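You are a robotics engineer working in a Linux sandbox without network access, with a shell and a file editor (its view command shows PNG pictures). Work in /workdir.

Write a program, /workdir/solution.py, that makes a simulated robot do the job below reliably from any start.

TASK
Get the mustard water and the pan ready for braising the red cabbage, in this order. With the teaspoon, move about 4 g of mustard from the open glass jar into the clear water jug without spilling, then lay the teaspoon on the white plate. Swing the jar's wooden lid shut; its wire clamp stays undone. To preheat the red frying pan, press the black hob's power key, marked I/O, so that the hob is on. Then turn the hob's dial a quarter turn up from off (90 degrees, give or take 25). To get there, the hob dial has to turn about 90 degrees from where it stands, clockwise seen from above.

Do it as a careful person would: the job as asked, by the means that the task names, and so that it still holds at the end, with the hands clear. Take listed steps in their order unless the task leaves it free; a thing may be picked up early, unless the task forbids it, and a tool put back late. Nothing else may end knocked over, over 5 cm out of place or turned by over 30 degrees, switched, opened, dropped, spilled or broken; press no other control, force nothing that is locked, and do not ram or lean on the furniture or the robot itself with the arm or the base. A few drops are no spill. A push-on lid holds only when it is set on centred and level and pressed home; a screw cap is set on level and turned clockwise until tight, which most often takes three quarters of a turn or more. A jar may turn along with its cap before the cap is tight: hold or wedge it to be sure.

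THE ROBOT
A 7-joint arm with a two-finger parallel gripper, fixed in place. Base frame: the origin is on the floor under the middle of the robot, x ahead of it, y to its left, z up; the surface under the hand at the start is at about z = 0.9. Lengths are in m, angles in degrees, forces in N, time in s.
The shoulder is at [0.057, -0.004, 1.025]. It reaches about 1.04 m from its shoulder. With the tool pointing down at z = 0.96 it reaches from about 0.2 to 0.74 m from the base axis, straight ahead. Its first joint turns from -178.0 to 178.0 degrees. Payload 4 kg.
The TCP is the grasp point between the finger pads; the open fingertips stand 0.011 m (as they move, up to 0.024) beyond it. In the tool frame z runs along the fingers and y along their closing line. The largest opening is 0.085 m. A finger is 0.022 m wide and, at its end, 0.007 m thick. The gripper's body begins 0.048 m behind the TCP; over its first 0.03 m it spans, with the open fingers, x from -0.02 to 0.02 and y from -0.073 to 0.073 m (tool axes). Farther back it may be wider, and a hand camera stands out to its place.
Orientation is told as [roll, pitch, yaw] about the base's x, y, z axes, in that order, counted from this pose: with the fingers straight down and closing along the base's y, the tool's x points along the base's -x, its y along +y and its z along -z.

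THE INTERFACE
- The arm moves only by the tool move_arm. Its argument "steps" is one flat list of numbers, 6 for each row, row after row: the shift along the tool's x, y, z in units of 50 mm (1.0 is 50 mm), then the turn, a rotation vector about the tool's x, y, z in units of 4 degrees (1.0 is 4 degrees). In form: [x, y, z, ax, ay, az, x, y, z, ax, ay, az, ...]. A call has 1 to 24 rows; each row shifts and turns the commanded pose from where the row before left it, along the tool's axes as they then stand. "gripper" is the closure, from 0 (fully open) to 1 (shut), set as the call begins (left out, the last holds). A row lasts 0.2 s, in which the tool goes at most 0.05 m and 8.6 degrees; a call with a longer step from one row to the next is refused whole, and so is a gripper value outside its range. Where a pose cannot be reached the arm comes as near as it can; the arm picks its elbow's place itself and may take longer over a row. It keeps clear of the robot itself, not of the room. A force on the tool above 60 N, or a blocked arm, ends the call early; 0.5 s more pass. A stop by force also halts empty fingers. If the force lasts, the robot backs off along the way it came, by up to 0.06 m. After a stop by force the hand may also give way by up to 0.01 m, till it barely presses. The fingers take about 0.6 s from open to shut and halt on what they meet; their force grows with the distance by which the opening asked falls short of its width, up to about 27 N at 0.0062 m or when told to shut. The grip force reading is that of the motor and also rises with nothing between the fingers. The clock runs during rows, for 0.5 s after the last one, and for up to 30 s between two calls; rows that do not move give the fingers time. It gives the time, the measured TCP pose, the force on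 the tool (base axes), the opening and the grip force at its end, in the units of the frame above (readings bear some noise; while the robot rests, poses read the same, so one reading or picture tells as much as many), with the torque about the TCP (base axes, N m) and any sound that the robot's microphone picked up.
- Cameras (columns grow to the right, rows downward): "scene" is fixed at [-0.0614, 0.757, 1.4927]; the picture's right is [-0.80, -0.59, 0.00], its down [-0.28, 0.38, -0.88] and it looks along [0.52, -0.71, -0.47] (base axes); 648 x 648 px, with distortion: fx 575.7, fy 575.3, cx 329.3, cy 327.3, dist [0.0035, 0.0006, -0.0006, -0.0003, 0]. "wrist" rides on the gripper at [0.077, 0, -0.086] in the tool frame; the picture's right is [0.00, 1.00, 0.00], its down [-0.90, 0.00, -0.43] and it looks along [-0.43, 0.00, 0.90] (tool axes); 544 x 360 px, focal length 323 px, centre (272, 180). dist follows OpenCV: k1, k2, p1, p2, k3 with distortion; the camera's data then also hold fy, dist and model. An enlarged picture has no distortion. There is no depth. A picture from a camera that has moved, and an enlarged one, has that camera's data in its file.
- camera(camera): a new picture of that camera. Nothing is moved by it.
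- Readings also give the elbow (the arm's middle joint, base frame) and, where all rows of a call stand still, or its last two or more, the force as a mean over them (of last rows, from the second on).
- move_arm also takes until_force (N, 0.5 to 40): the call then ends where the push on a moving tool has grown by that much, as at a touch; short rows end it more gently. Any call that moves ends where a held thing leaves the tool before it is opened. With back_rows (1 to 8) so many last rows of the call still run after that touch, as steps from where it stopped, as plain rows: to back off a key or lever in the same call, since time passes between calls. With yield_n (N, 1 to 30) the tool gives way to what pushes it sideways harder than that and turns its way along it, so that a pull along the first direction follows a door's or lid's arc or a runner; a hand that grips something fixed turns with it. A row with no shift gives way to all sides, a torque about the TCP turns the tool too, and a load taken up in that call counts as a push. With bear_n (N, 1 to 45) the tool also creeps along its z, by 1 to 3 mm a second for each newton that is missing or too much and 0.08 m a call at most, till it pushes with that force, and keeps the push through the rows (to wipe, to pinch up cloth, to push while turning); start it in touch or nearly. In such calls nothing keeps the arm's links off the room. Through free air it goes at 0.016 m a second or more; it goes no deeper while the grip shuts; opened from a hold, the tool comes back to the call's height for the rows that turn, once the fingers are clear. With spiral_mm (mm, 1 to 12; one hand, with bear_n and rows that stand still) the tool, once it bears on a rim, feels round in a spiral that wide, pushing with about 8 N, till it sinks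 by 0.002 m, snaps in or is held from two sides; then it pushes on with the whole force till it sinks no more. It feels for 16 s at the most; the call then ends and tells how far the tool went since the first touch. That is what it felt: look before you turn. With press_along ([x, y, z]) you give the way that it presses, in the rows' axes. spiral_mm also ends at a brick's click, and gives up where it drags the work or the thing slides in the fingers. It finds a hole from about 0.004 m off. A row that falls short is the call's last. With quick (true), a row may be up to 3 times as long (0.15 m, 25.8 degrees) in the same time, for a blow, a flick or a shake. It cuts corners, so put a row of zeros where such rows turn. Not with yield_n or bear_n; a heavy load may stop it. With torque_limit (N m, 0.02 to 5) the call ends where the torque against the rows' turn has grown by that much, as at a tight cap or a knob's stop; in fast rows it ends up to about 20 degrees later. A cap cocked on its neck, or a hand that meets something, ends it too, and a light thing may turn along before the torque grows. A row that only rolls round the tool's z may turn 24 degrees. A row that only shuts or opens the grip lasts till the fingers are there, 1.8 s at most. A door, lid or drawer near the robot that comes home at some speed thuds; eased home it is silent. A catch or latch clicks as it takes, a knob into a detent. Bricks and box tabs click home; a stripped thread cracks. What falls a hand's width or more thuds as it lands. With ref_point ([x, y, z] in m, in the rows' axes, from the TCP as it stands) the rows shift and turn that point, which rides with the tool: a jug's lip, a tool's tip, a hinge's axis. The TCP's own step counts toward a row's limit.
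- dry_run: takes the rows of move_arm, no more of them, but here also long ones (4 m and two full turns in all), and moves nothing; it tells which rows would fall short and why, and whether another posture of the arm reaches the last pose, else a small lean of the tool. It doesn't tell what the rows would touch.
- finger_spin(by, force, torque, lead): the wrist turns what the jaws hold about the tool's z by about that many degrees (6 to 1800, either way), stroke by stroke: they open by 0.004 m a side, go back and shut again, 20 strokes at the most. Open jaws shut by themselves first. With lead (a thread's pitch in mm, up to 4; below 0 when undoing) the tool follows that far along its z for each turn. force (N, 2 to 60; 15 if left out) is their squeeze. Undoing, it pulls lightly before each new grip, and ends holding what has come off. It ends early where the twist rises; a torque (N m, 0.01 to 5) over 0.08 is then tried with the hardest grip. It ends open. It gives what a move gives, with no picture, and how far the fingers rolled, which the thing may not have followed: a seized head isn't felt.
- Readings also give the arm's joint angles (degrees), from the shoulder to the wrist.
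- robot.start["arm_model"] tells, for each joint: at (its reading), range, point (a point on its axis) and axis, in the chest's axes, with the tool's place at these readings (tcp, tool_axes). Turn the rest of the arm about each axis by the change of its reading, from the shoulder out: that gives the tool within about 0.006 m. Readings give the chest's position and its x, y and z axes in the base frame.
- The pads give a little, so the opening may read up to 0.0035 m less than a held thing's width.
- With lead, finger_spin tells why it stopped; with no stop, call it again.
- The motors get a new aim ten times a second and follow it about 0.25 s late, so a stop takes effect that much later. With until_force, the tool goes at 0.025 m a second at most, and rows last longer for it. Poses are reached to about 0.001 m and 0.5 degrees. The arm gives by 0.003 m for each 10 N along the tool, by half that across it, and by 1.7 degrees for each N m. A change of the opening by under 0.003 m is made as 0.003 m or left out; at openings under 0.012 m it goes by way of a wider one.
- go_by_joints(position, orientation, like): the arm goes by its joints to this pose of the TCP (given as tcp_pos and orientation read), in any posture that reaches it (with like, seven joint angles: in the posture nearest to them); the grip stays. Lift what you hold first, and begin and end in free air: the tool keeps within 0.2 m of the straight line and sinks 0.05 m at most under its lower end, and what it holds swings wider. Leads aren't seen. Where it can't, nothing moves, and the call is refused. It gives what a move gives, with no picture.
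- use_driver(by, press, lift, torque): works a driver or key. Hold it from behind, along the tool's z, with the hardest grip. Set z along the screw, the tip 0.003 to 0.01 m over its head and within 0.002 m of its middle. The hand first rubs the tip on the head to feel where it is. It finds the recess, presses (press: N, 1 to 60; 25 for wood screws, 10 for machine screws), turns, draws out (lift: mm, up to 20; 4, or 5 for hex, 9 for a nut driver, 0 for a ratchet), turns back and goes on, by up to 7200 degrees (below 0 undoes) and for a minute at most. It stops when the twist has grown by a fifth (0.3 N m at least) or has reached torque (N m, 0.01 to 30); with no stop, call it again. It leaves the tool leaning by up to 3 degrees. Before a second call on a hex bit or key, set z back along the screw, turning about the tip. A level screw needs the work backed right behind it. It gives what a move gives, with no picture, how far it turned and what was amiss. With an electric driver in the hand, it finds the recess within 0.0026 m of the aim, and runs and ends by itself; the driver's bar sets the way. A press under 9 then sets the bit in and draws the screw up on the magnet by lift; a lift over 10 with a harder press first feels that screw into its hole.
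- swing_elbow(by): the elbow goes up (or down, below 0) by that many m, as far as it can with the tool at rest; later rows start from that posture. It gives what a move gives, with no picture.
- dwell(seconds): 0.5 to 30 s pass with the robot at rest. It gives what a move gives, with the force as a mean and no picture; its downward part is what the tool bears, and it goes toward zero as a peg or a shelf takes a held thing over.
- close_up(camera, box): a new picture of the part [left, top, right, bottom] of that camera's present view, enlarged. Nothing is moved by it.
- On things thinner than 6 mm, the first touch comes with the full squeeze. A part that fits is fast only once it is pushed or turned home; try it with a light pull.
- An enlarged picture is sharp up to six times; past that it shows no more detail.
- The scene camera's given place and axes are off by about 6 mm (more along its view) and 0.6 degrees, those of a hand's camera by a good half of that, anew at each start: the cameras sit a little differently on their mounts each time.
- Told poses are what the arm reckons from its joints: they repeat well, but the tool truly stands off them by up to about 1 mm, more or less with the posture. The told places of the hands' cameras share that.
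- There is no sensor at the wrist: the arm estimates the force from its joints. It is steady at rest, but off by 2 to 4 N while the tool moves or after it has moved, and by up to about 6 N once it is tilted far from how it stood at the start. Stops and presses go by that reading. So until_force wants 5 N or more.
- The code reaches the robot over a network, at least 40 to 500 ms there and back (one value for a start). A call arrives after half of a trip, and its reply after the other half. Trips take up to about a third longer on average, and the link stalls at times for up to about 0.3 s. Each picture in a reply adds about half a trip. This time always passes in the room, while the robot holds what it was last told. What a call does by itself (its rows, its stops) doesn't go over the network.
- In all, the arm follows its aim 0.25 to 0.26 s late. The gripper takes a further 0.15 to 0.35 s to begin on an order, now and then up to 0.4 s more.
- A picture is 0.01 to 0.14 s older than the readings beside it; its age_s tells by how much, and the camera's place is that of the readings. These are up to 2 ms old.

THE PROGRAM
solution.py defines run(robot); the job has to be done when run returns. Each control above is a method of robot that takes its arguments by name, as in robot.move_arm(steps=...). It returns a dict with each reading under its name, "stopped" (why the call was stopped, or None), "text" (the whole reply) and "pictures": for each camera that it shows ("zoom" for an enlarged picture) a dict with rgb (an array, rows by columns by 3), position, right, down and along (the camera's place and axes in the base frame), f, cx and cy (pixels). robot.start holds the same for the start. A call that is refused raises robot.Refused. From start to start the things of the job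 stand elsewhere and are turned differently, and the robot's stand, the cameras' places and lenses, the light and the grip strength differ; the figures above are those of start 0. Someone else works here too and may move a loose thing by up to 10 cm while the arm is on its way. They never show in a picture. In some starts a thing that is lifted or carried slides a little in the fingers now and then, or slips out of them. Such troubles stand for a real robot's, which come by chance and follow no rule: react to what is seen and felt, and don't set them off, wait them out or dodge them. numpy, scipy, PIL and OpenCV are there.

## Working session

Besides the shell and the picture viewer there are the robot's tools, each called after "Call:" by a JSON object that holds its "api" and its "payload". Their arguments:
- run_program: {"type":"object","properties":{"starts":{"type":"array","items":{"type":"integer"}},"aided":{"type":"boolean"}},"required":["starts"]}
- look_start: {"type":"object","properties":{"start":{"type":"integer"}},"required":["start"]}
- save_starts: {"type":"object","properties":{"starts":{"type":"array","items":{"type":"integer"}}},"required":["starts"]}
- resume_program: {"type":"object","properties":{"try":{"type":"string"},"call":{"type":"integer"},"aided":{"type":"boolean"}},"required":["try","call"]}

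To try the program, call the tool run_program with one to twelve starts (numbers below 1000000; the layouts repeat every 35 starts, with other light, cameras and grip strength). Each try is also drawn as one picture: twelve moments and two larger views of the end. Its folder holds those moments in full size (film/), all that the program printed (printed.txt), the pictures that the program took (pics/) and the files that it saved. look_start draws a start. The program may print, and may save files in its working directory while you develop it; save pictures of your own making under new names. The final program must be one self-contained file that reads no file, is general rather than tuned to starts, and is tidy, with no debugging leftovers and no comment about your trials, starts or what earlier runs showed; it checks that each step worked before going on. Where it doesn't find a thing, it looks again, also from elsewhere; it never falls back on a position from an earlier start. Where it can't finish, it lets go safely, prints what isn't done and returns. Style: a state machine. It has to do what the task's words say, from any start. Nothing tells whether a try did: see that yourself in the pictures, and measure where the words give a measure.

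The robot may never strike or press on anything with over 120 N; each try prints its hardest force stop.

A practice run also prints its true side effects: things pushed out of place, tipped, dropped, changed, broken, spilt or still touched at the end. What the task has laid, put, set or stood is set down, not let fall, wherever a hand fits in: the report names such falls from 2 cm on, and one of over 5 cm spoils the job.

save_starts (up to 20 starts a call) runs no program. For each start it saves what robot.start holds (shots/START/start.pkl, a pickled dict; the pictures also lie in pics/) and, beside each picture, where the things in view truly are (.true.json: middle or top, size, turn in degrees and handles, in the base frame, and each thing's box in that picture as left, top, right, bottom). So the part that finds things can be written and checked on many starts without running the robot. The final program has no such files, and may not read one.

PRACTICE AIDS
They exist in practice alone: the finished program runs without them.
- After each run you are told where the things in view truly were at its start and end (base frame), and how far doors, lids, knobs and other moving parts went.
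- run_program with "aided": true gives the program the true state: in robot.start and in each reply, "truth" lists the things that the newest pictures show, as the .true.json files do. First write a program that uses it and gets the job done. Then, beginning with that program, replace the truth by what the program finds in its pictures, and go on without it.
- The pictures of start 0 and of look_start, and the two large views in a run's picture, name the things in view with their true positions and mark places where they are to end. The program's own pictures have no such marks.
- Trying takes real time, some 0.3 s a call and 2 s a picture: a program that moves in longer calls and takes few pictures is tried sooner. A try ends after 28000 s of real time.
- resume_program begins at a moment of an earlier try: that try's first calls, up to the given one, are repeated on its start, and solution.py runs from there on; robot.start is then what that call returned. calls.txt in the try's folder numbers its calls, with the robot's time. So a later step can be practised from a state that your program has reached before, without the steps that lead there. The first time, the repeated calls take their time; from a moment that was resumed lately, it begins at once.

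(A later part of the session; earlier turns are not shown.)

```bash
cd /workdir && sed -n 1,520p solution.py
```

```text
"""Mustard into the water jug, teaspoon onto the plate, jar lid shut, hob on, dial a quarter turn up.

A state machine (class Job) drives the arm. Every thing is found with the wrist camera and is looked at again right
before it is touched. Lengths are in metres and angles in degrees, in the base frame, unless a comment says otherwise.
"""
from collections import Counter, namedtuple
from itertools import product

import cv2
import numpy as np
from scipy import ndimage
from scipy.spatial.transform import Rotation

MM = 0.001
COUNTER = 0.9


class Trouble(Exception):
    """A step did not go as it should."""


# ---------------------------------------------------------------------------------------------------------- geometry

def vec(*values):
    return np.array(values, float)


UP = vec(0, 0, 1)
ORIGIN = vec(0, 0, 0)


def turn(axis, angle):
    return Rotation.from_euler(axis, angle, degrees=True).as_matrix()


def heading(angle):
    return vec(np.cos(np.radians(angle)), np.sin(np.radians(angle)), 0)


def angle_of(direction):
    return np.degrees(np.arctan2(direction[1], direction[0]))


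def wrap(angle):
    return (angle + 180) % 360 - 180


def angle_between(R0, R1):
    return np.degrees(Rotation.from_matrix(R0.T @ R1).magnitude())


def at_height(point, z):
    return vec(point[0], point[1], z)


def apart(a, b):
    """Distance between two points, seen from above."""
    return np.hypot(a[0] - b[0], a[1] - b[1])


def best_of(options):
    """Of some tuples that begin with a score, the one that scores highest."""
    return max(options, key=lambda option: option[0])


class Pose(namedtuple('Pose', 'p R')):
    """A place and the axes (as columns) of a frame."""

    def __matmul__(self, other):
        return Pose(self.p + self.R @ other.p, self.R @ other.R)

    def inverse(self):
        return Pose(-self.R.T @ self.p, self.R.T)

    def apply(self, points):
        return points @ self.R.T + self.p

    def shifted(self, by):
        return Pose(self.p + by, self.R)

    @property
    def yaw(self):
        """Where the frame's x axis points, seen from above."""
        return angle_of(self.R[:, 0])


def lying(point, yaw, pitch=0):
    """An upright frame whose x axis points to yaw and dips by pitch."""
    return Pose(np.asarray(point, float), turn('z', yaw) @ turn('y', pitch))


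def hand(part, point, yaw, lean):
    """The tool pose that has part (tool frame) at point, the fingers leaning toward yaw and the camera above them."""
    R = turn('z', yaw) @ turn('y', -lean) @ turn('x', 180)
    return Pose(point - R @ part, R)


# ----------------------------------------------------------------------------------------------------------- the arm

SHOULDER = vec(0.06, 0, 1.025)
UPPER_ARM, FOREARM, WRIST_TO_TCP = 0.421, 0.314, 0.31
STRETCH = 0.72                                   # the farthest that the wrist is sent from the shoulder
WRIST_BEND = 110                                 # and the most that it is bent
MAST = (vec(-0.05, 0.17, 1.6), 0.05)             # top and radius of the mast on the robot's stand
MAST_HEAD = [(vec(-0.04, y, 1.52), 0.075) for y in (0.12, 0.21)]    # balls that cover the box on top of it
JOINT_ROOM = vec(25, 15, 25, 12, 25, 12, 25)     # so far from its ends a joint is at ease
TOOL_DOWN = np.diag([-1.0, 1.0, -1.0])
FINGERTIP = vec(0, 0, 0.024)                     # tool frame, fingers nearly shut
LOWER_CORNER = vec(-0.011, 0, 0.024)
LENS = vec(0.077, 0, -0.086)
LENS_TILT = 25.5
TRAVEL_HEIGHT = 1.11                             # here the fingertips pass over all that stands within reach

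# Balls (tool frame; radius) that cover the fingers, the gripper, the camera and the last link.
TOOL_BALLS = [((0, 0, 0.01), 0.03), ((0, 0.04, -0.055), 0.04), ((0, -0.04, -0.055), 0.04), ((0, 0, -0.1), 0.06),
              (LENS, 0.045), *(((0, 0, z), 0.048) for z in (-0.15, -0.2, -0.25)), ((0, 0, -0.31), 0.055)]


def bearing(point):
    return angle_of(point - SHOULDER)


def posture(tool):
    """Joint angles that give a tool pose with the elbow up."""
    span = tool.p - WRIST_TO_TCP * tool.R[:, 2] - SHOULDER
    bend = np.arccos(np.clip((span @ span - UPPER_ARM ** 2 - FOREARM ** 2) / (2 * UPPER_ARM * FOREARM), -1, 1))
    droop = np.arctan2(FOREARM * np.sin(bend), UPPER_ARM + FOREARM * np.cos(bend))
    bend, lift = np.degrees(bend), np.degrees(np.arctan2(np.hypot(*span[:2]), span[2]) - droop)
    forearm = lying(ORIGIN, angle_of(span), lift + bend).R
    a, b, c = Rotation.from_matrix(forearm.T @ tool.R @ turn('z', 180)).as_euler('ZYZ', degrees=True)
    return vec(angle_of(span), lift, 0, bend, -a, b, -c)


def leaned_out(tool, angle):
    """The pose with the fingers pointing more away from the robot."""
    side = turn('z', bearing(tool.p))
    return Pose(tool.p, side @ turn('y', -angle) @ side.T @ tool.R)


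def overhead(tool, z):
    """The pose raised to at least z; leaned out and drawn in as far as the wrist and the arm's reach ask for."""
    tool = Pose(at_height(tool.p, max(z, tool.p[2])), tool.R)
    leaned = [leaned_out(tool, angle) for angle in range(0, 45, 4)]
    tool = min(leaned, key=lambda pose: max(posture(pose)[5], WRIST_BEND))
    span = tool.p - WRIST_TO_TCP * tool.R[:, 2] - SHOULDER
    excess = np.hypot(*span[:2]) - np.sqrt(max(STRETCH ** 2 - span[2] ** 2, 0))
    return tool.shifted(-max(excess, 0) * heading(angle_of(span)))


class Chain:
    """The arm's joints and links, to foresee where a move will take them."""

    def __init__(self, start):
        model = start['arm_model']
        chest = Pose(np.array(start['chest position']), np.array(start['chest axes']).T)
        self.zero = np.array(model['at'])
        self.low, self.high = np.array(model['range']).T
        self.points = chest.apply(np.array(model['point']))
        self.axes = np.array(model['axis']) @ chest.R.T
        self.tool = chest @ Pose(np.array(model['tcp']), np.array(model['tool_axes']).T)

    def place(self, joints):
        """The tool's pose, and a point and the direction of each joint's axis."""
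        turns = Rotation.from_rotvec(self.axes * (joints - self.zero)[:, None], degrees=True).as_matrix()
        link, points, axes = Pose(ORIGIN, np.eye(3)), [], []
        for point, axis, R in zip(self.points, self.axes, turns):
            points.append(link.apply(point))
            axes.append(link.R @ axis)
            link = link @ Pose(point - R @ point, R)
        return link @ self.tool, np.array(points), np.array(axes)

    def track(self, joints, poses):
        """The joint angles at each pose, when the joints always move as little as they can."""
        postures = []
        for pose in poses:
            for _ in range(2):
                tool, points, axes = self.place(joints)
                miss = np.r_[pose.p - tool.p, Rotation.from_matrix(pose.R @ tool.R.T).as_rotvec()]
                J = np.r_[np.cross(axes, tool.p - points).T, axes.T]
                joints = joints + np.degrees(J.T @ np.linalg.solve(J @ J.T + 1e-5 * np.eye(6), miss))
            postures.append(joints)
        return postures

    def ease(self, joints, obstacles=()):
        """Room to the joints' ends and to obstacles (top, radius): 1 is ample, below 0 there is none."""
        tool, points, _ = self.place(joints)
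        margins = [(np.minimum(joints - self.low, self.high - joints) / JOINT_ROOM).min() - 0.3, (joints[3] - 18) / 20]
        links = np.vstack([np.linspace(points[1], points[3], 6), np.linspace(points[3], points[5], 6)])
        centres = np.vstack([tool.apply(np.array([ball for ball, _ in TOOL_BALLS])), links])
        radii = np.r_[[radius for _, radius in TOOL_BALLS], np.full(len(links), 0.05)]
        margins.append((links[:, 2].min() - COUNTER - 0.09) / 0.03)
        for top, radius in [MAST, *obstacles]:
            aside = np.maximum(np.linalg.norm(centres[:, :2] - top[:2], axis=1) - radius, 0)
            margins.append((np.hypot(aside, np.maximum(centres[:, 2] - top[2], 0)) - radii).min() / 0.03)
        for centre, radius in MAST_HEAD:
            margins.append((np.linalg.norm(centres - centre, axis=1) - radius - radii).min() / 0.03)
        return min(1.0, *margins)


def divide(length, step):
    return int(np.ceil(abs(length) / step))


def straight(start, end, step, spin, pivot=ORIGIN):
    """Poses, one to a row, that take the point pivot (tool frame) along a straight line."""
    a, b = start.apply(pivot), end.apply(pivot)
    twist = Rotation.from_matrix(start.R.T @ end.R).as_rotvec()
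    rows = max(1, divide(np.linalg.norm(b - a) + np.linalg.norm(twist) * np.linalg.norm(pivot), step),
               divide(np.degrees(np.linalg.norm(twist)), spin))
    shares = np.arange(1, rows + 1) / rows
    axes = [start.R @ Rotation.from_rotvec(twist * share).as_matrix() for share in shares]
    return [Pose(a + (b - a) * share - R @ pivot, R) for share, R in zip(shares, axes)]


def around(start, end, step, spin, pivot, roll):
    """Poses that swing the point pivot around the first joint; roll is the last joint's angle at the start."""
    def polar(pose, near):
        point = pose.apply(pivot)
        yaw = angle_of(pose.R[:, 1]) + 90
        offset = near + wrap(yaw - bearing(point) - near)
        return vec(apart(point, SHOULDER), bearing(point), point[2], offset), turn('z', -yaw) @ pose.R

    (a, lean_a), (b, lean_b) = polar(start, roll), polar(end, 0)
    twist = Rotation.from_matrix(lean_a.T @ lean_b).as_rotvec()

    def pose_at(share):
        radius, swing, z, offset = a + (b - a) * share
        R = turn('z', swing + offset) @ lean_a @ Rotation.from_rotvec(twist * share).as_matrix()
        return Pose(at_height(SHOULDER + radius * heading(swing), z) - R @ pivot, R)

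    probes = [pose_at(share) for share in np.linspace(0, 1, 11)]
    rows = max(max(divide(10 * np.linalg.norm(u.p - v.p), step), divide(10 * angle_between(u.R, v.R), spin), 1)
               for u, v in zip(probes, probes[1:]))
    return [pose_at(row / rows) for row in range(1, rows + 1)]


class Arm:
    """The robot's moves, told as poses in the base frame."""

    ROWS = 24

    def __init__(self, robot):
        self.robot = robot
        self.chain = Chain(robot.start)
        self.hold = None                         # the pose in the tool frame of the teaspoon, while it is held
        self.hemmed_in = False                   # a move fell short, and the direct ways may be blocked
        self.note(robot.start)

    @property
    def pivot(self):
        return ORIGIN if self.hold is None else self.hold.p

    def note(self, reply):
        R = Rotation.from_euler('xyz', reply['orientation'], degrees=True).as_matrix() @ TOOL_DOWN
        self.pose = Pose(np.array(reply['tcp_pos'], float), R)
        self.width, self.joints, self.stopped = reply['width'], np.array(reply['joint angles']), reply['stopped']

    def steps(self, poses):
        moves = [a.inverse() @ b for a, b in zip([self.pose, *poses], poses)]
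        rows = [np.r_[move.p / 0.05, Rotation.from_matrix(move.R).as_rotvec(degrees=True) / 4] for move in moves]
        return np.concatenate(rows).tolist()

    def is_at(self, pose, within, degrees):
        return np.linalg.norm(self.pose.p - pose.p) < within and angle_between(self.pose.R, pose.R) < degrees

    def follow(self, poses, **options):
        """Run through the poses, 0.2 s each."""
        for first in range(0, len(poses), self.ROWS):
            part = poses[first:first + self.ROWS]
            self.note(self.robot.move_arm(steps=self.steps(part), **options))
            if self.stopped:
                raise Trouble('the arm did not get there: %s' % self.stopped)
            if not self.is_at(part[-1], 8 * MM, 1.8):
                self.hemmed_in = True
                raise Trouble('the arm fell short')

    def move(self, pose, step=0.035, spin=6.5, **options):
        self.follow(straight(self.pose, pose, step, spin, self.pivot) + [pose], **options)

    def lift(self, by, step=0.015):
        self.move(self.pose.shifted(by * UP), step)

    def settle(self, pose):
        """Take out what is left of the error after a move."""
        if not self.is_at(pose, 0.5 * MM, 0.4):
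            self.move(pose)

    def ease(self, pose, obstacles=()):
        return self.chain.ease(posture(pose), obstacles)

    def ease_along(self, poses, joints, obstacles=()):
        return min(self.chain.ease(then, obstacles) for then in self.chain.track(joints, poses))

    def way_to(self, pose, step=0.04, spin=6.5):
        return around(self.pose, pose, step, spin, self.pivot, self.joints[6])

    def rise(self, z=TRAVEL_HEIGHT, **options):
        if self.pose.p[2] < z - 5 * MM:
            self.move(overhead(self.pose, z), **options)

    def go_by_joints(self, pose):
        """Tell whether the joints have a way to the pose, and take it."""
        orientation = Rotation.from_matrix(pose.R @ TOOL_DOWN).as_euler('xyz', degrees=True)
        try:
            self.note(self.robot.go_by_joints(position=pose.p.tolist(), orientation=orientation.tolist(),
                                              like=posture(pose).tolist()))
        except self.robot.Refused:
            return False
        if self.stopped:
            raise Trouble('the arm did not get there: %s' % self.stopped)
        return True

    def unfold(self):
        """Go by the joints to a high pose from which the ways are open."""
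        side, z = bearing(self.pose.p), TRAVEL_HEIGHT + 0.1 + np.linalg.norm(self.pivot)
        self.go_by_joints(hand(ORIGIN, at_height(SHOULDER + 0.42 * heading(side), z), side, 10))
        self.hemmed_in = False

    def travel(self, pose):
        """Go over the things and down to pose; by the joints where the direct way would leave the arm ill placed."""
        height = TRAVEL_HEIGHT + max(0, *(-(R @ self.pivot)[2] for R in (self.pose.R, pose.R)))
        self.rise(height)
        if self.hemmed_in:
            self.unfold()
        above = overhead(pose, height)
        poses = self.way_to(above) + straight(above, pose, 0.03, 6)
        postures = self.chain.track(self.joints, poses)
        if min(map(self.chain.ease, postures)) > -0.1 and np.abs(postures[-1] - posture(pose)).max() < 40:
            self.follow(poses + [pose])
            return
        height = TRAVEL_HEIGHT + 0.05 + np.linalg.norm(self.pivot)
        self.rise(height)
        above = overhead(pose, height)
        if not self.go_by_joints(above):
            self.unfold()
            if not self.go_by_joints(above):
                self.follow(self.way_to(above))
        self.move(pose, step=0.03)

    def touch(self, way, force=6):
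        """Go slowly along way until the tool meets something; tell whether it did."""
        poses = straight(self.pose, self.pose.shifted(way), max(2.5 * MM, np.linalg.norm(way) / 23), 1)
        self.note(self.robot.move_arm(steps=self.steps(poses), until_force=force))
        return bool(self.stopped)

    def grip(self, closure, rows=5):
        self.note(self.robot.move_arm(steps=[0.0] * 6 * rows, gripper=closure))

    def wait(self, seconds):
        self.note(self.robot.dwell(seconds=seconds))



# ---------------------------------------------------------------------------------------------------------- pictures

SIGHT = turn('y', -LENS_TILT) @ UP
MOUNT = Pose(LENS, turn('y', -LENS_TILT) @ turn('z', 90))       # the wrist camera's nominal pose in the tool frame
FOCAL, PICTURE = 323.4, vec(544, 360)

# Edges of the right finger when it is open (tool frame, mm), each with its darker side on its left.
FINGER_EDGES = [((11, 43.95, -23), (11, 43.95, 8)), ((11, 49.1, 0), (11, 49.1, -24)),
                ((11, 48.1, -26.4), (11, 45, -26.4)), ((-11, 42.6, 7), (-11, 42.6, -13)),
                ((8, 42.6, 11), (-7, 42.6, 11))]


def search(score, spread, rounds=12, tries=240):
    """The offsets that score best, by rounds of random tries that close in on the best among them."""
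    rng = np.random.default_rng(0)
    mean, root = np.zeros(len(spread)), np.diag(spread)
    for _ in range(rounds):
        samples = mean + rng.standard_normal((tries, len(spread))) @ root
        best = samples[np.argsort(score(samples))[-tries // 10:]] - mean
        root = np.linalg.cholesky(best.T @ best / len(best) + 1e-10 * np.eye(len(spread))).T
        mean = mean + best.mean(axis=0)
    return mean


def offset_pose(offset):
    """A shift (mm) and a rotation vector (degrees) as a pose."""
    return Pose(offset[:3] * MM, Rotation.from_rotvec(offset[3:], degrees=True).as_matrix())


def displaced(points, offsets):
    """The points once for each of the offsets."""
    turns = Rotation.from_rotvec(offsets[:, 3:], degrees=True).as_matrix()
    moved = points.reshape(-1, 3) @ turns.transpose(0, 2, 1) + offsets[:, None, :3] * MM
    return moved.reshape(-1, *points.shape)


def refine(score, pose, spread, leash=0.0):
    """The pose near the given one that scores best; score takes a function that places points once for each try."""
    spread = np.array(spread, float)
    axes = np.eye(6)[spread > 0]

    def rate(samples):
        offsets = samples * (axes @ spread) @ axes
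        return score(lambda points: pose.apply(displaced(points, offsets))) - leash * (samples ** 2).sum(axis=1)

    best = search(rate, np.ones(len(axes)), rounds=4 + 2 * len(axes))
    return pose @ offset_pose(best * (axes @ spread) @ axes)


def blurred(image, sigma):
    return cv2.GaussianBlur(image, (0, 0), sigma)


def doubled(x, y):
    """A direction with its angle doubled, so that opposite ones count the same."""
    return np.stack([x * x - y * y, 2 * x * y], axis=-1)


def edge_field(rgb):
    """The doubled direction across the edge at each pixel, up to 1 long at clear edges."""
    down, across = np.gradient(blurred(rgb, 1), axis=(0, 1))
    power = (down ** 2 + across ** 2).mean(axis=-1)[..., None] + 1e-9
    return doubled(across, down).mean(axis=2) / power * np.tanh(np.sqrt(power) / 0.04) ** 2


def darkest(rgb):
    """The colour that is the last to burn out in strong light."""
    return rgb.min(axis=-1)


def legible(rgb):
    """1 where a picture can show an edge; 0 where it is burnt out."""
    return (blurred(darkest(rgb), 1.5) < 0.98 * darkest(rgb).max()).astype(np.float32)


def circle(radius, z=0.0, count=72):
    """Points counterclockwise around the z axis."""
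    angles = np.linspace(0, 2 * np.pi, count, endpoint=False)
    return np.c_[radius * np.cos(angles), radius * np.sin(angles), np.full(count, z)]


class View:
    """A picture, the pose of the camera that took it, and which of its pixels are hidden."""

    def __init__(self, rgb, eye, focal, centre):
        self.rgb, self.eye, self.focal, self.centre = rgb.astype(np.float32), eye, focal, centre - 0.5
        self.hidden = np.zeros(rgb.shape[:2], np.uint8)

    def pixels(self, points):
        seen = (points - self.eye.p) @ self.eye.R
        return seen[..., :2] / np.maximum(seen[..., 2:], 1e-3) * self.focal + self.centre

    def hide(self, points):
        hull = cv2.convexHull(np.clip(self.pixels(points), -3000, 3000).astype(np.int32))
        cv2.fillConvexPoly(self.hidden, hull, 1)

    def masked(self, image):
        image = image.astype(np.float32)
        image[self.hidden > 0] = np.nan
        return image

    @staticmethod
    def read(image, pixels):
        """The image's values at the pixels; not a number outside of it."""
        grid = pixels.reshape(len(pixels), -1, 2).astype(np.float32)
        values = cv2.remap(image, grid, None, cv2.INTER_LINEAR, borderValue=(np.nan,) * 4)
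        return values.reshape(pixels.shape[:-1] + image.shape[2:])

    def trace(self, lines):
        """The pixels of lines of points, and at each the direction to the line's right."""
        pixels = self.pixels(lines)
        along = np.gradient(pixels, axis=-2)
        return pixels, along[..., ::-1] * vec(-1, 1) / (np.linalg.norm(along, axis=-1, keepdims=True) + 1e-9)

    def step(self, image, lines, gap):
        """By how much the image's values grow across lines of points, from their left to their right."""
        pixels, right = self.trace(lines)
        return np.nan_to_num(self.read(image, pixels + gap * right) - self.read(image, pixels - gap * right))


def total(values):
    """One mean for each try."""
    return np.nan_to_num(values).reshape(len(values), -1).mean(axis=1)


def calibrate(pictures):
    """The camera's true pose in the tool frame, from the open fingers in pictures of differing backgrounds."""
    lightest = np.sort([picture.mean(axis=2) for picture in pictures], axis=0)[-2]
    view = View(lightest, MOUNT, FOCAL, PICTURE / 2)
    right = np.array([np.linspace(a, b, 24) for a, b in FINGER_EDGES]) * MM
    edges = np.concatenate([right, right[:, ::-1] * vec(1, -1, 1)])
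    tool = Pose(ORIGIN, np.eye(3))
    for blur, spread in (5, (4, 4, 6, 0, 0, 0)), (2, (1, 1, 2, 0, 0, 0)), (1, (0.3,) * 6):
        image = blurred(view.rgb, blur)
        tool = refine(lambda place: total(view.step(image, place(edges), blur)), tool, spread)
    return tool.inverse() @ MOUNT


def box(x, y, z):
    return np.array([(a, b, c) for a in x for b in y for c in z])


def wrist_view(picture, tool, width, mount, tint):
    """The view that a picture gives, in the counter's own colour and without the fingers."""
    view = View(picture['rgb'] / tint, tool @ mount, picture['f'], vec(picture['cx'], picture['cy']))
    y, z = width / 2 / MM, 25 - 13 * (width / 0.085) ** 2
    finger = box((-12, 12), (y - 1, y + 14), (z - 45, z))
    link = np.vstack([box((-15, 15), (y, y + 22), (z - 38, z - 60)), box((-20, 20), (y, 72), (-45, -55))])
    for part in finger, link:
        for side in 1, -1:
            view.hide(tool.apply(part * vec(1, side, 1) * MM))
    return view


def counter_tint(pictures):
    """The counter's colour, as the pictures show it."""
    colours = np.concatenate([picture[::4, ::4].reshape(-1, 3) for picture in pictures]).astype(float)
    pale = (colours.min(axis=1) > 0.7 * colours.max(axis=1)) & (colours.min(axis=1) > 70)
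    return np.median(colours[pale], axis=0)


Area = namedtuple('Area', 'centre half ruled_out', defaults=[()])


class Plan:
    """What some views show of a level plane, cell by cell; rows run along x and columns along y."""
```

```bash
cd /workdir && sed -n 520,1010p solution.py
```

```text
    def __init__(self, views, area, z, cell, margin=0.0):
        half = np.broadcast_to(area.half, 2)
        x, y = [np.arange(-size, size + cell, cell) for size in half + margin]
        self.points = np.stack(np.broadcast_arrays(area.centre[0] + x[:, None], area.centre[1] + y, z), axis=-1)
        self.searched = np.outer(np.abs(x) <= half[0], np.abs(y) <= half[1])
        for point in area.ruled_out:
            self.searched &= np.linalg.norm(self.points[..., :2] - point[:2], axis=-1) > 0.06
        self.views, self.z, self.cell = views, z, cell
        self.rgb = self.layers(lambda rgb: rgb)

    def layers(self, feature):
        """A feature of each view's picture in each cell; not a number where the view does not show the cell."""
        images = [blurred(feature(view.rgb), 0.35 * self.cell * view.focal / abs(view.eye.p[2] - self.z))
                  for view in self.views]
        return np.array([view.read(view.masked(image), view.pixels(self.points))
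                         for view, image in zip(self.views, images)])

    @staticmethod
    def merge(layers):
        """The mean over the views; 0 where none of them shows a cell."""
        return np.nansum(layers, axis=0) / np.maximum(np.isfinite(layers).sum(axis=0), 1)

    @staticmethod
    def weigh(image, weights):
        return cv2.filter2D(image.astype(np.float32), -1, weights.astype(np.float32), borderType=cv2.BORDER_CONSTANT)

    def mean_over(self, image, region):
        return self.weigh(image, region / region.sum())

    def stencil(self, size, yaw=0):
        """Coordinates (mm) of the cells around a thing that is turned by yaw."""
        steps = np.arange(-divide(size * MM, self.cell), divide(size * MM, self.cell) + 1) * self.cell / MM
        cos, sin, _ = heading(yaw)
        return steps[:, None] * cos + steps * sin, steps * cos - steps[:, None] * sin

    def matcher(self, layers, faint):
        """A function that tells for each cell how well lines that are darker on their left fit there, -1 to 1."""
        slopes = np.gradient(layers, axis=(1, 2))
        fields = [self.merge(slope / (np.hypot(*slopes) + faint)) for slope in slopes]
        fields.append(np.nan_to_num(self.layers(legible)).max(axis=0))

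        def match(lines):
            along = np.gradient(lines, axis=-2).reshape(-1, 3)
            along /= np.linalg.norm(along, axis=1, keepdims=True)
            cells = np.round(lines.reshape(-1, 3)[:, :2] / self.cell).astype(int)
            reach = np.abs(cells).max()
            weights = np.zeros((3, 2 * reach + 1, 2 * reach + 1))
            for layer, values in zip(weights, (along[:, 1], -along[:, 0], 1)):
                np.add.at(layer, tuple(cells.T + reach), values / len(cells))
            x, y, shown = map(self.weigh, fields, weights)
            return (x + y) / np.maximum(shown, 0.6)

        return match

    def peak(self, scores, yaw=0):
        cell = np.unravel_index(np.argmax(np.where(self.searched, scores, -np.inf)), scores.shape)
        return float(scores[cell]), lying(self.points[cell], yaw)

    def best_turned(self, scores_at, yaws):
        return best_of(self.peak(scores_at(yaw), yaw) for yaw in yaws)


def saturation(rgb):
    return 1 - rgb[..., 2] / (rgb[..., :2].max(axis=-1) + 0.02)


def paleness(rgb):
    """1 for the greys of the counter, the plate and the jug; 0 for what is dark or coloured."""
    return np.clip((0.4 - saturation(rgb)) / 0.1, 0, 1) * np.clip((rgb.mean(axis=-1) - 0.3) / 0.1, 0, 1)


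def outline_strength(view, lines):
    """How clearly each of some lines of points shows as an edge."""
    pixels, right = view.trace(lines)
    field = np.nan_to_num(view.read(view.masked(blurred(edge_field(view.rgb), 0.8)), pixels))
    return total((field * doubled(right[..., 0], right[..., 1])).sum(axis=-1))


def fit_outline(view, lines, pose, spread, blurs, leash=0.0):
    """Fit an outline to the edges in a view, from coarse to fine (blurs in mm); returns how well it fits, and where."""
    scale = view.focal / np.linalg.norm(pose.p - view.eye.p) * MM
    edges = edge_field(view.rgb)
    for blur in blurs:
        gap = max(blur * scale, 0.7)
        field = view.masked(blurred(edges, gap))

        def score(place):
            pixels, right = view.trace(place(lines))
            on, off = (np.nan_to_num(view.read(field, pixels + shift * right)) for shift in (0, 2 * gap + 2))
            return total(((on - off / 2) * doubled(right[..., 0], right[..., 1])).sum(axis=-1))

        pose = refine(score, pose, np.array(spread) * blur / blurs[0], leash)
    return score(lambda points: pose.apply(points[None]))[0], pose


def fit_steps(view, image, lines, pose, spread, blurs, faint):
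    """Fit lines that are darker on their left, from coarse to fine; returns how well they fit, and where."""
    scale = view.focal / np.linalg.norm(pose.p - view.eye.p) * MM
    for blur in blurs:
        gap = max(blur * scale, 1)
        soft = view.masked(blurred(image, 0.7 * gap))

        def score(place):
            return total(np.tanh(view.step(soft, place(lines), gap) / faint))

        pose = refine(score, pose, np.array(spread) * blur / blurs[0])
    seen = np.nan_to_num(view.read(view.masked(legible(view.rgb)), view.pixels(pose.apply(lines)))).mean()
    return score(lambda points: pose.apply(points[None]))[0] / max(seen, 0.35), pose


# --------------------------------------------------------------------------------------------------------- the teaspoon

# Each spot_ function searches an area in some views, and each fit_ function refines a pose in one view. They all
# return how well the thing fits, and its pose.

BOWL_HEIGHT = 9.6 * MM
SPOON_MIDDLE = vec(-0.0475, 0, 0)
HEAP_OF_A_GRAM = 205                             # square mm that a gram of mustard covers in the bowl

# The teaspoon's edge (mm), from the handle's end to the bowl's tip. Its frame has its origin in the middle of the
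# bowl's rim and its x axis toward the tip.
SPOON_SHAPE = np.array([
    (-116, 2.6, -6.5), (-114.5, 4, -6.6), (-102.5, 4.4, -7.4), (-87.5, 3.7, -6), (-72.5, 3.1, -3.6),
    (-57.5, 2.4, -0.6), (-47.5, 2.2, 1.4), (-32.5, 2, 4.2), (-26.2, 2.4, 2.4), (-23.2, 3.8, 0.8), (-20.8, 7.1, 0.5),
    (-16.4, 10.8, 0.4), (-10.4, 13.4, 0.4), (-2.4, 14.35, 0.4), (3.6, 13.8, 0.4), (9.6, 12.15, 0.4),
    (15.6, 9.35, 0.5), (20, 6.3, 0.8), (22.6, 2.3, 0.9)])
# The same when it lies overturned, on its neck and its tip; the foot of the dome mirrors the counter and does not show.
OVERTURNED_SHAPE = np.array([
    (-116, 2.6, 7.2), (-114.5, 4, 7.2), (-102.5, 4.4, 7.3), (-87.5, 3.7, 4.9), (-72.5, 3.1, 1.6), (-57.5, 2.4, -2.3),
    (-47.5, 2.2, -4.9), (-32.5, 2, -8.6), (-26.2, 2.4, -7.2), (-22, 3.4, -5.2), (-18.3, 6.2, -3.1), (-14.4, 9.5, -3.3),
    (-9.2, 11.8, -3.7), (-2.1, 12.6, -4.2), (3.2, 12.1, -4.5), (8.4, 10.7, -4.9), (13.7, 8.2, -5.4), (17.6, 5.5, -5.9),
    (19.9, 2, -6.2)])


def spoon_outline(shape, count=70):
    """The spoon's two edges, with the spoon on their left."""
    along = np.r_[0, np.cumsum(np.linalg.norm(np.diff(shape, axis=0), axis=1))]
    edge = np.array([np.interp(np.linspace(0, along[-1], count), along, column) for column in shape.T]).T * MM
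    return np.array([edge * vec(1, -1, 1), edge[::-1]])


def spot_spoon(views, area):
    """The teaspoon is an island of edges: a full bowl, a handle, and little around them."""
    plan = Plan(views, area, COUNTER + BOWL_HEIGHT, 2.5 * MM, 0.14)
    busy = plan.merge(plan.layers(lambda rgb: np.linalg.norm(edge_field(rgb), axis=-1)))
    clutter = np.where(np.isfinite(plan.rgb[..., 0]).any(axis=0), busy, 0.2) + plan.merge(1 - paleness(plan.rgb)) / 8
    steel = busy * (1 - plan.merge(np.clip((saturation(plan.rgb) - 0.5) / 0.2, 0, 1)))

    def scores_at(yaw):
        x, y = plan.stencil(150, yaw)
        bowl, handle = np.hypot(x / 22, y / 14), np.hypot(x - np.clip(x, -113, -25), y)
        near = (bowl > 1.4) & (handle > 11) & ((bowl < 2.1) | (handle < 22))

        def clearer_side(region, axis):
            return np.minimum(*(plan.mean_over(clutter, near & region & (side * axis > 0)) for side in (1, -1)))

        left, right = (plan.mean_over(busy, (bowl < 1) & (side * y > 3)) for side in (1, -1))
        return (np.cbrt(left * right * plan.mean_over(steel, handle < 5))
                - 1.2 * plan.mean_over(clutter, near & (x <= -25))
                - 0.4 * clearer_side(x > -25, y) - 0.3 * clearer_side(np.abs(y) < 8, x))

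    return plan.best_turned(scores_at, range(0, 360, 6))


def rolled(lines, roll, keel):
    return (lines - keel * UP) @ turn('x', roll) + keel * UP


def resting_outlines():
    """The ways in which the teaspoon comes to rest, and its outline in each."""
    level, overturned = spoon_outline(SPOON_SHAPE), spoon_outline(OVERTURNED_SHAPE)
    rests = [('level', level), ('overturned', overturned)]
    for side in 1, -1:
        lopsided = overturned.copy()             # less shows of the side to which an overturned bowl has rolled
        lopsided[..., 1] *= np.where(overturned[..., 0] > -0.021, vec([1.18], [0.7])[::side], 1)
        rests += [('rolled', rolled(level, 18 * side, -0.0085)), ('overturned', rolled(lopsided, 25 * side, -0.004))]
    return rests


def fit_rest(view, spoon):
    """Like fit_spoon, and how the teaspoon rests. Other long things fit its handle too, but not all of its bowl."""
    fits = [(*fit_outline(view, lines, spoon, (3, 3, 0, 0, 0, 2.5), (2, 0.8, 0.3)), rest, lines)
            for rest, lines in resting_outlines()]
    score, spoon, rest, lines = best_of(fits)
    quarters = np.r_[lines[0, -26:], lines[1, :26]].reshape(4, -1, 3)
    return score * (outline_strength(view, spoon.apply(quarters)).min() > 0.07), spoon, rest


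def fit_spoon(view, spoon):
    return fit_rest(view, spoon)[:2]


def fit_held_spoon(view, tool, hold):
    """The teaspoon's pose in the tool frame; between the pads it may have slid and tipped."""
    pads = vec(hold.inverse().apply(FINGERTIP)[0] - 0.012, 0, -0.003)
    lines = spoon_outline(SPOON_SHAPE[5:], 45) - pads
    guesses = [tool @ hold @ lying(pads + vec(slide * MM, 0, 0), 0) for slide in (0, -5, -10, 5)]
    fits = [fit_outline(view, lines, guess, (2.5, 0.7, 1, 1.5, 2.5, 0.7), (0.7, 0.2), 0.003) for guess in guesses]
    score, pose = best_of(fits)
    return score, tool.inverse() @ pose @ lying(-pads, 0)


def hide_spoon(view, spoon):
    for part in SPOON_SHAPE[:10], SPOON_SHAPE[9:]:
        corners = [part * vec(1, side, 1) + vec(ahead, side * 1.5, dz)
                   for side in (1, -1) for ahead in (-1.5, 1.5) for dz in (1, -3)]
        view.hide(spoon.apply(np.vstack(corners) * MM))


def mustard_in_bowl(view, spoon):
    """Grams of mustard in the teaspoon, from the size of the light heap; the steel around a heap mirrors it darkly."""
    cell = 0.25
    x, y = np.meshgrid(np.arange(-20, 19.5, cell), np.arange(-15, 15, cell), indexing='ij')
    rgb = np.nan_to_num(view.read(view.rgb, view.pixels(spoon.apply(np.stack([x, y, 0 * x + 0.5], axis=-1) * MM))))
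    inset = np.interp(x, SPOON_SHAPE[:, 0], SPOON_SHAPE[:, 1]) - np.abs(y)
    if np.percentile(saturation(rgb)[inset > 1.5], 25) < 0.55:
        return 0.0
    green = blurred(rgb[..., 1], 1)
    core, fringe = (np.abs(x - 8) < 5) & (np.abs(y) < 4), (x < -5) & (inset > 1) & (inset < 2.5)
    light = green > (np.median(green[core]) + np.median(green[fringe])) / 2
    patches, _ = ndimage.label(ndimage.binary_opening(light & (inset > 1), iterations=6))
    return (np.bincount(patches[patches > 0], minlength=1).max() * cell ** 2 / HEAP_OF_A_GRAM) ** 1.5


# --------------------------------------------------------------------------------------- the jar, the jug and the plate

JAR_RIM, JUG_RIM, WATER, PLATE_TOP = COUNTER + vec(0.113, 0.145, 0.038, 0.02)
HINGE = vec(0.0412, 0, -0.012)                   # in the jar's frame: origin in its mouth, x axis toward the hinge
LID_OPEN = 125


def spot_jar(views, area):
    plan = Plan(views, area, JAR_RIM - 0.008, 2 * MM, 0.04)
    colour = saturation(plan.rgb)
    yellow = plan.mean_over(plan.merge(np.clip((colour - 0.7) / 0.15, 0, 1)), np.hypot(*plan.stencil(35)) < 24)
    score, mustard = plan.peak(yellow * plan.matcher(-colour, 0.02)(circle(0.028)))
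    return score, lying(at_height(mustard.p, JAR_RIM), 0)


def fit_jar(view, jar):
    """The grey wire ring around the jar's neck stands out from the yellow inside and the cloth outside."""
    scale = view.focal / np.linalg.norm(jar.p - view.eye.p) * MM
    colour = view.masked(blurred(saturation(view.rgb), 0.6 * scale))
    rings = np.array([circle(radius * MM, -0.013) for radius in (28.5, 31, 33.5)])

    def score(place):
        inside, ring, outside = view.read(colour, view.pixels(place(rings))).transpose(1, 0, 2)
        return total(np.tanh((np.minimum(inside, outside) - ring) / 0.2))

    shifts = box(range(-10, 11), range(-10, 11), [0]) * MM
    jar = jar.shifted(shifts[np.argmax(score(lambda points: jar.apply(points) + shifts[:, None, None]))])
    jar = refine(score, jar, (0.5, 0.5, 0, 0, 0, 0))
    return score(lambda points: jar.apply(points[None]))[0], jar


def lid_pose(angle):
    """The lid's frame, on the lid's axis and level with the hinge, in the jar's frame."""
    return lying(HINGE, 0, angle) @ lying(-HINGE * vec(1, 0, 0), 0)


def find_open_lid(view, jar):
    """The jar turned so that the rings of its open lid fit best, and how well they do."""
    rings = lid_pose(LID_OPEN).apply(np.array([circle(0.024, 0.006), circle(0.026, 0.010), circle(0.021, 0.012)]))
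    jars = [lying(jar.p, yaw) for yaw in np.arange(0, 360, 0.5)]
    scores = outline_strength(view, np.array([turned.apply(rings) for turned in jars]))
    return scores.max(), jars[np.argmax(scores)]


def mustard_shows(view, jar):
    """The share of the jar's mouth in which mustard is seen."""
    mouth = jar.p + np.array([circle(radius * MM, -0.008, 24) for radius in (6, 12, 18, 22)])
    return np.mean(view.read(saturation(view.rgb), view.pixels(mouth)) > 0.75)


def fit_shut_lid(view, jar):
    return fit_outline(view, circle(0.032, 0.016)[None], jar, (3, 3, 0, 0, 0, 0), (1.5, 0.5))


def spot_jug(views, area):
    """The jug shows as a grey ring at the level of its water and as a faint one at its rim."""
    water, rim = (Plan(views, area, z, 2 * MM, 0.07) for z in (WATER, JUG_RIM - 3 * MM))
    coloured = water.mean_over(water.merge(1 - paleness(water.rgb)), np.hypot(*water.stencil(50)) < 50)
    at_water, at_rim = (plan.matcher(plan.layers(darkest), 0.01) for plan in (water, rim))
    rings = 0.4 * (at_water(circle(0.0505)) - at_water(circle(0.045))) + 0.2 * at_rim(circle(0.0603))
    score, jug = water.peak(rings - coloured / 2)
    return score, lying(at_height(jug.p, JUG_RIM), 0)


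def fit_jug(view, jug):
    """Within the rim the glass darkens the counter a little, and the water darkens it some more."""
    rings = np.array([circle(0.0603, -0.003), circle(0.0505, WATER - JUG_RIM)])
    return fit_steps(view, darkest(view.rgb), rings, jug, (4, 4, 0, 0, 0, 0), (2, 0.8), 0.03)


def spot_plate(views, area):
    plan = Plan(views, area, PLATE_TOP, 3 * MM, 0.11)
    return plan.peak(-plan.matcher(plan.layers(darkest), 0.02)(circle(0.099)))


def bare_counter(views, area):
    """Points of the counter, and how far each is from the counter's edge and from dark or coloured things."""
    plan = Plan(views, area, COUNTER, 5 * MM, 0.05)
    bare = blurred(plan.merge(paleness(plan.rgb)), 2.5) > 0.6
    room = ndimage.distance_transform_edt(np.pad(bare, 1))[1:-1, 1:-1] * plan.cell
    return plan.points[::5, ::5].reshape(-1, 3), room[::5, ::5].ravel()


# -------------------------------------------------------------------------------------------------------------- the hob

def rectangle(x0, x1, y0, y1):
    """The four sides of a rectangle that is given in mm."""
    corners = np.array([(x0, y0, 0), (x1, y0, 0), (x1, y1, 0), (x0, y1, 0), (x0, y0, 0)]) * MM
    return np.array([np.linspace(a, b, 14)[1:-1] for a, b in zip(corners, corners[1:])])


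# The hob's panel has its origin half way from the power key to the dial, and its x axis toward the dial.
PANEL = COUNTER + 0.052
KEY, DIAL, DIAL_TOP = vec(-0.095, 0, 0.001), vec(0.095, 0, 0), 0.023
HOB_TOP = box(np.linspace(-0.11, 0.11, 4), np.linspace(0, 0.3, 5), [0])
DISPLAY = (-34, 13.75, -11, 11)
PANEL_EDGES = np.concatenate([rectangle(*DISPLAY), rectangle(-64.75, 44.25, 15, 34),
                              rectangle(62.25, 127.25, -32.5, 32.5)])


def spot_panel(views, area):
    plan = Plan(views, area, PANEL, 3 * MM, 0.14)
    match = plan.matcher(plan.rgb.mean(axis=-1), 0.03)
    return plan.best_turned(lambda yaw: match(lying(ORIGIN, yaw).apply(PANEL_EDGES)), range(0, 360, 3))


def fit_panel(view, panel):
    return fit_steps(view, np.log(view.rgb.mean(axis=2) + 0.1), PANEL_EDGES, panel, (4, 4, 0, 0, 0, 2), (3, 0.8), 1.0)


def display_lit(view, panel):
    x0, x1, y0, y1 = DISPLAY
    cells = np.stack(np.broadcast_arrays(np.arange(x0, x1)[:, None], np.arange(y0, y1), 0), axis=-1) * MM
    rgb = view.read(view.masked(view.rgb), view.pixels(panel.apply(cells)))
    return np.mean(rgb[..., 0] > 1.3 * rgb[..., 1] + 0.15) > 0.02


def dial_angle(view, panel):
    """How far the dial's white pointer stands clockwise from off; None where it does not show."""
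    angles = np.arange(-90, 270, 2)
    rays = np.array([[DIAL + DIAL_TOP * UP + r * MM * heading(90 - angle) for r in range(7, 15)] for angle in angles])
    light = view.read(view.masked(view.rgb.mean(axis=2)), view.pixels(panel.apply(rays)))
    light = ndimage.uniform_filter1d(np.nan_to_num(light).mean(axis=1), 7, mode='wrap')
    return angles[np.argmax(light)] if light.max() > 1.8 * np.median(light) > 0 else None


# ---------------------------------------------------------------------------------------------------- finding things

# How a thing is found: the functions that spot and fit it and the least score that each must give, the point that is
# looked at (in the thing's frame), from how far, and how much a close-up takes in.
Kind = namedtuple('Kind', 'spot spotted fit fitted middle distance size')
KINDS = {
    'hob': Kind(spot_panel, 0.55, fit_panel, 0.35, ORIGIN, 0.28, None),
    'jar': Kind(spot_jar, 0.36, fit_jar, 0.2, ORIGIN, 0.25, 0.16),
    'jug': Kind(spot_jug, 0.35, fit_jug, 0.39, ORIGIN, 0.38, None),
    'plate': Kind(spot_plate, 0.52, None, None, ORIGIN, 0.33, None),
    'teaspoon': Kind(spot_spoon, 0.28, fit_spoon, 0.26, SPOON_MIDDLE, 0.33, 0.18),
}
WORKTOP = Area(vec(0.47, 0.05), vec(0.33, 0.72))
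NEARBY, STAYED = 0.13, 0.008                     # how far a thing may have been moved; and how far it may seem to have

# Two rounds of looks over the worktop: the camera's distance from the shoulder, its height, its bearings and leans.
ROUNDS = [(0.44, 1.45, [(50, 40), (5, 40), (-40, 40), (-40, 23), (5, 23), (50, 23)]),
          (0.47, 1.38, [(65, 18), (30, 18), (-10, 18), (-50, 18), (-50, 40), (-15, 40), (25, 40), (60, 40)])]


class Scene:
    """Where the things are, as last seen with the wrist camera."""

    def __init__(self, arm):
        self.arm = arm
        self.mount = self.tint = self.counter = None
        self.places = {}
        self.unsure = set()                      # things that did not show where they were
        self.faint = set()                       # things that had stayed all the same: they show badly from close by

    def shot(self, point=None, size=None):
        """A picture, or a close-up that takes in size around point, with the tool's pose and opening."""
        arm = self.arm
        if size is None:
            return arm.robot.camera(camera='wrist')['pictures']['wrist'], arm.pose, arm.width
        seen = (arm.pose @ self.mount).inverse().apply(point)
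        half = PICTURE / PICTURE[1] * np.clip(size / 2 * FOCAL / seen[2], 30, PICTURE[1] / 2)
        centre = np.clip(PICTURE / 2 + FOCAL * seen[:2] / seen[2], half, PICTURE - half)
        corners = np.r_[centre - half, centre + half].round().astype(int).tolist()
        return arm.robot.close_up(camera='wrist', box=corners)['pictures']['zoom'], arm.pose, arm.width

    def past_spoon(self, picture, tool, width):
        view = wrist_view(picture, tool, width, self.mount, self.tint)
        if self.arm.hold is not None:
            hide_spoon(view, tool @ self.arm.hold)
        return view

    def look(self, point=None, size=None):
        return self.past_spoon(*self.shot(point, size))

    def look_in_hand(self):
        middle = (self.arm.pose @ self.arm.hold).apply(vec(-0.012, 0, 0))
        return wrist_view(*self.shot(middle, 0.08), self.mount, self.tint)

    def survey(self, radius, z, looks):
        """Views of the whole worktop; the first of them also tell how the camera sits and what colours it gives."""
        shots = []
        for side, lean in looks:
            self.arm.travel(hand(LENS, at_height(SHOULDER + radius * heading(side), z), side, lean))
            shots.append(self.shot())
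        if self.mount is None:
            pictures = [picture['rgb'] for picture, _, _ in shots]
            self.mount, self.tint = calibrate(pictures), counter_tint(pictures)
        views = [self.past_spoon(*shot) for shot in shots]
        self.counter = bare_counter(views, WORKTOP)
        return views

    def hover(self, point, distance):
        """Bring the camera over a point, as nearly straight above it as the arm's reach allows."""
        focus = LENS + distance * SIGHT
        if self.arm.hold is not None:
            focus = focus + 0.08 * SIGHT + vec(0, 0.09, 0)
        poses = [hand(focus, point, bearing(point), lean) for lean in np.arange(LENS_TILT - 20, 60, 2)]
        self.arm.travel(max(poses, key=lambda pose: min(self.arm.ease(pose), 0.5)
                            - 0.1 * np.linalg.norm(pose.R @ SIGHT + UP)))

    def spot(self, name, views, area):
        """What looks most like a thing in an area; nothing is sought on top of the hob."""
        if name != 'hob' and 'hob' in self.places:
            area = area._replace(ruled_out=[*area.ruled_out, *self.places['hob'].apply(HOB_TOP)])
        return KINDS[name].spot(views, area)

    def examine(self, name, place):
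        """The pose of a thing that is at or near the place, as seen from above; None if it is not there."""
        kind = KINDS[name]
        for _ in range(3):
            point = place.apply(kind.middle)
            self.hover(point, kind.distance)
            view = self.look()
            score, place = self.spot(name, [view], Area(point, NEARBY + np.linalg.norm(kind.middle)))
            if score < kind.spotted:
                return None
            if apart(place.apply(kind.middle), point) < 0.04:
                break
        if kind.fit:
            rough = place
            score, place = kind.fit(self.look(rough.apply(kind.middle), kind.size) if kind.size else view, rough)
            if score < kind.fitted or apart(place.p, rough.p) > 0.025:
                return None
        if name == 'jar':
            score, place = find_open_lid(view, place)
            if score < 0.25:
                return None
        return place

    def guesses(self, name):
        """Places to look for a thing: where it was, then what looks most like it anywhere on the worktop."""
        if name in self.places:
            yield self.places[name]
        for looks in ROUNDS:
            views, tried = self.survey(*looks), []
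            for _ in range(4):
                score, place = self.spot(name, views, WORKTOP._replace(ruled_out=tried))
                if score > 0.7 * KINDS[name].spotted:
                    yield place
                tried.append(place.p)

    def note(self, name, place):
        if name not in self.places or apart(place.p, self.places[name].p) > STAYED:
            self.faint.discard(name)
        elif name in self.unsure:
            self.faint.add(name)
        self.unsure.discard(name)
        self.places[name] = place
        return place

    def locate(self, name):
        self.faint.discard(name)
        for guess in self.guesses(name):
            place = self.examine(name, guess)
            if place is not None:
                return self.note(name, place)
        raise Trouble('the %s is nowhere to be seen' % name)

    def recall(self, name):
        return self.locate(name) if name in self.unsure else self.places[name]

    def accept(self, name, least, score, place):
        if score >= least:
            return self.note(name, place)
```

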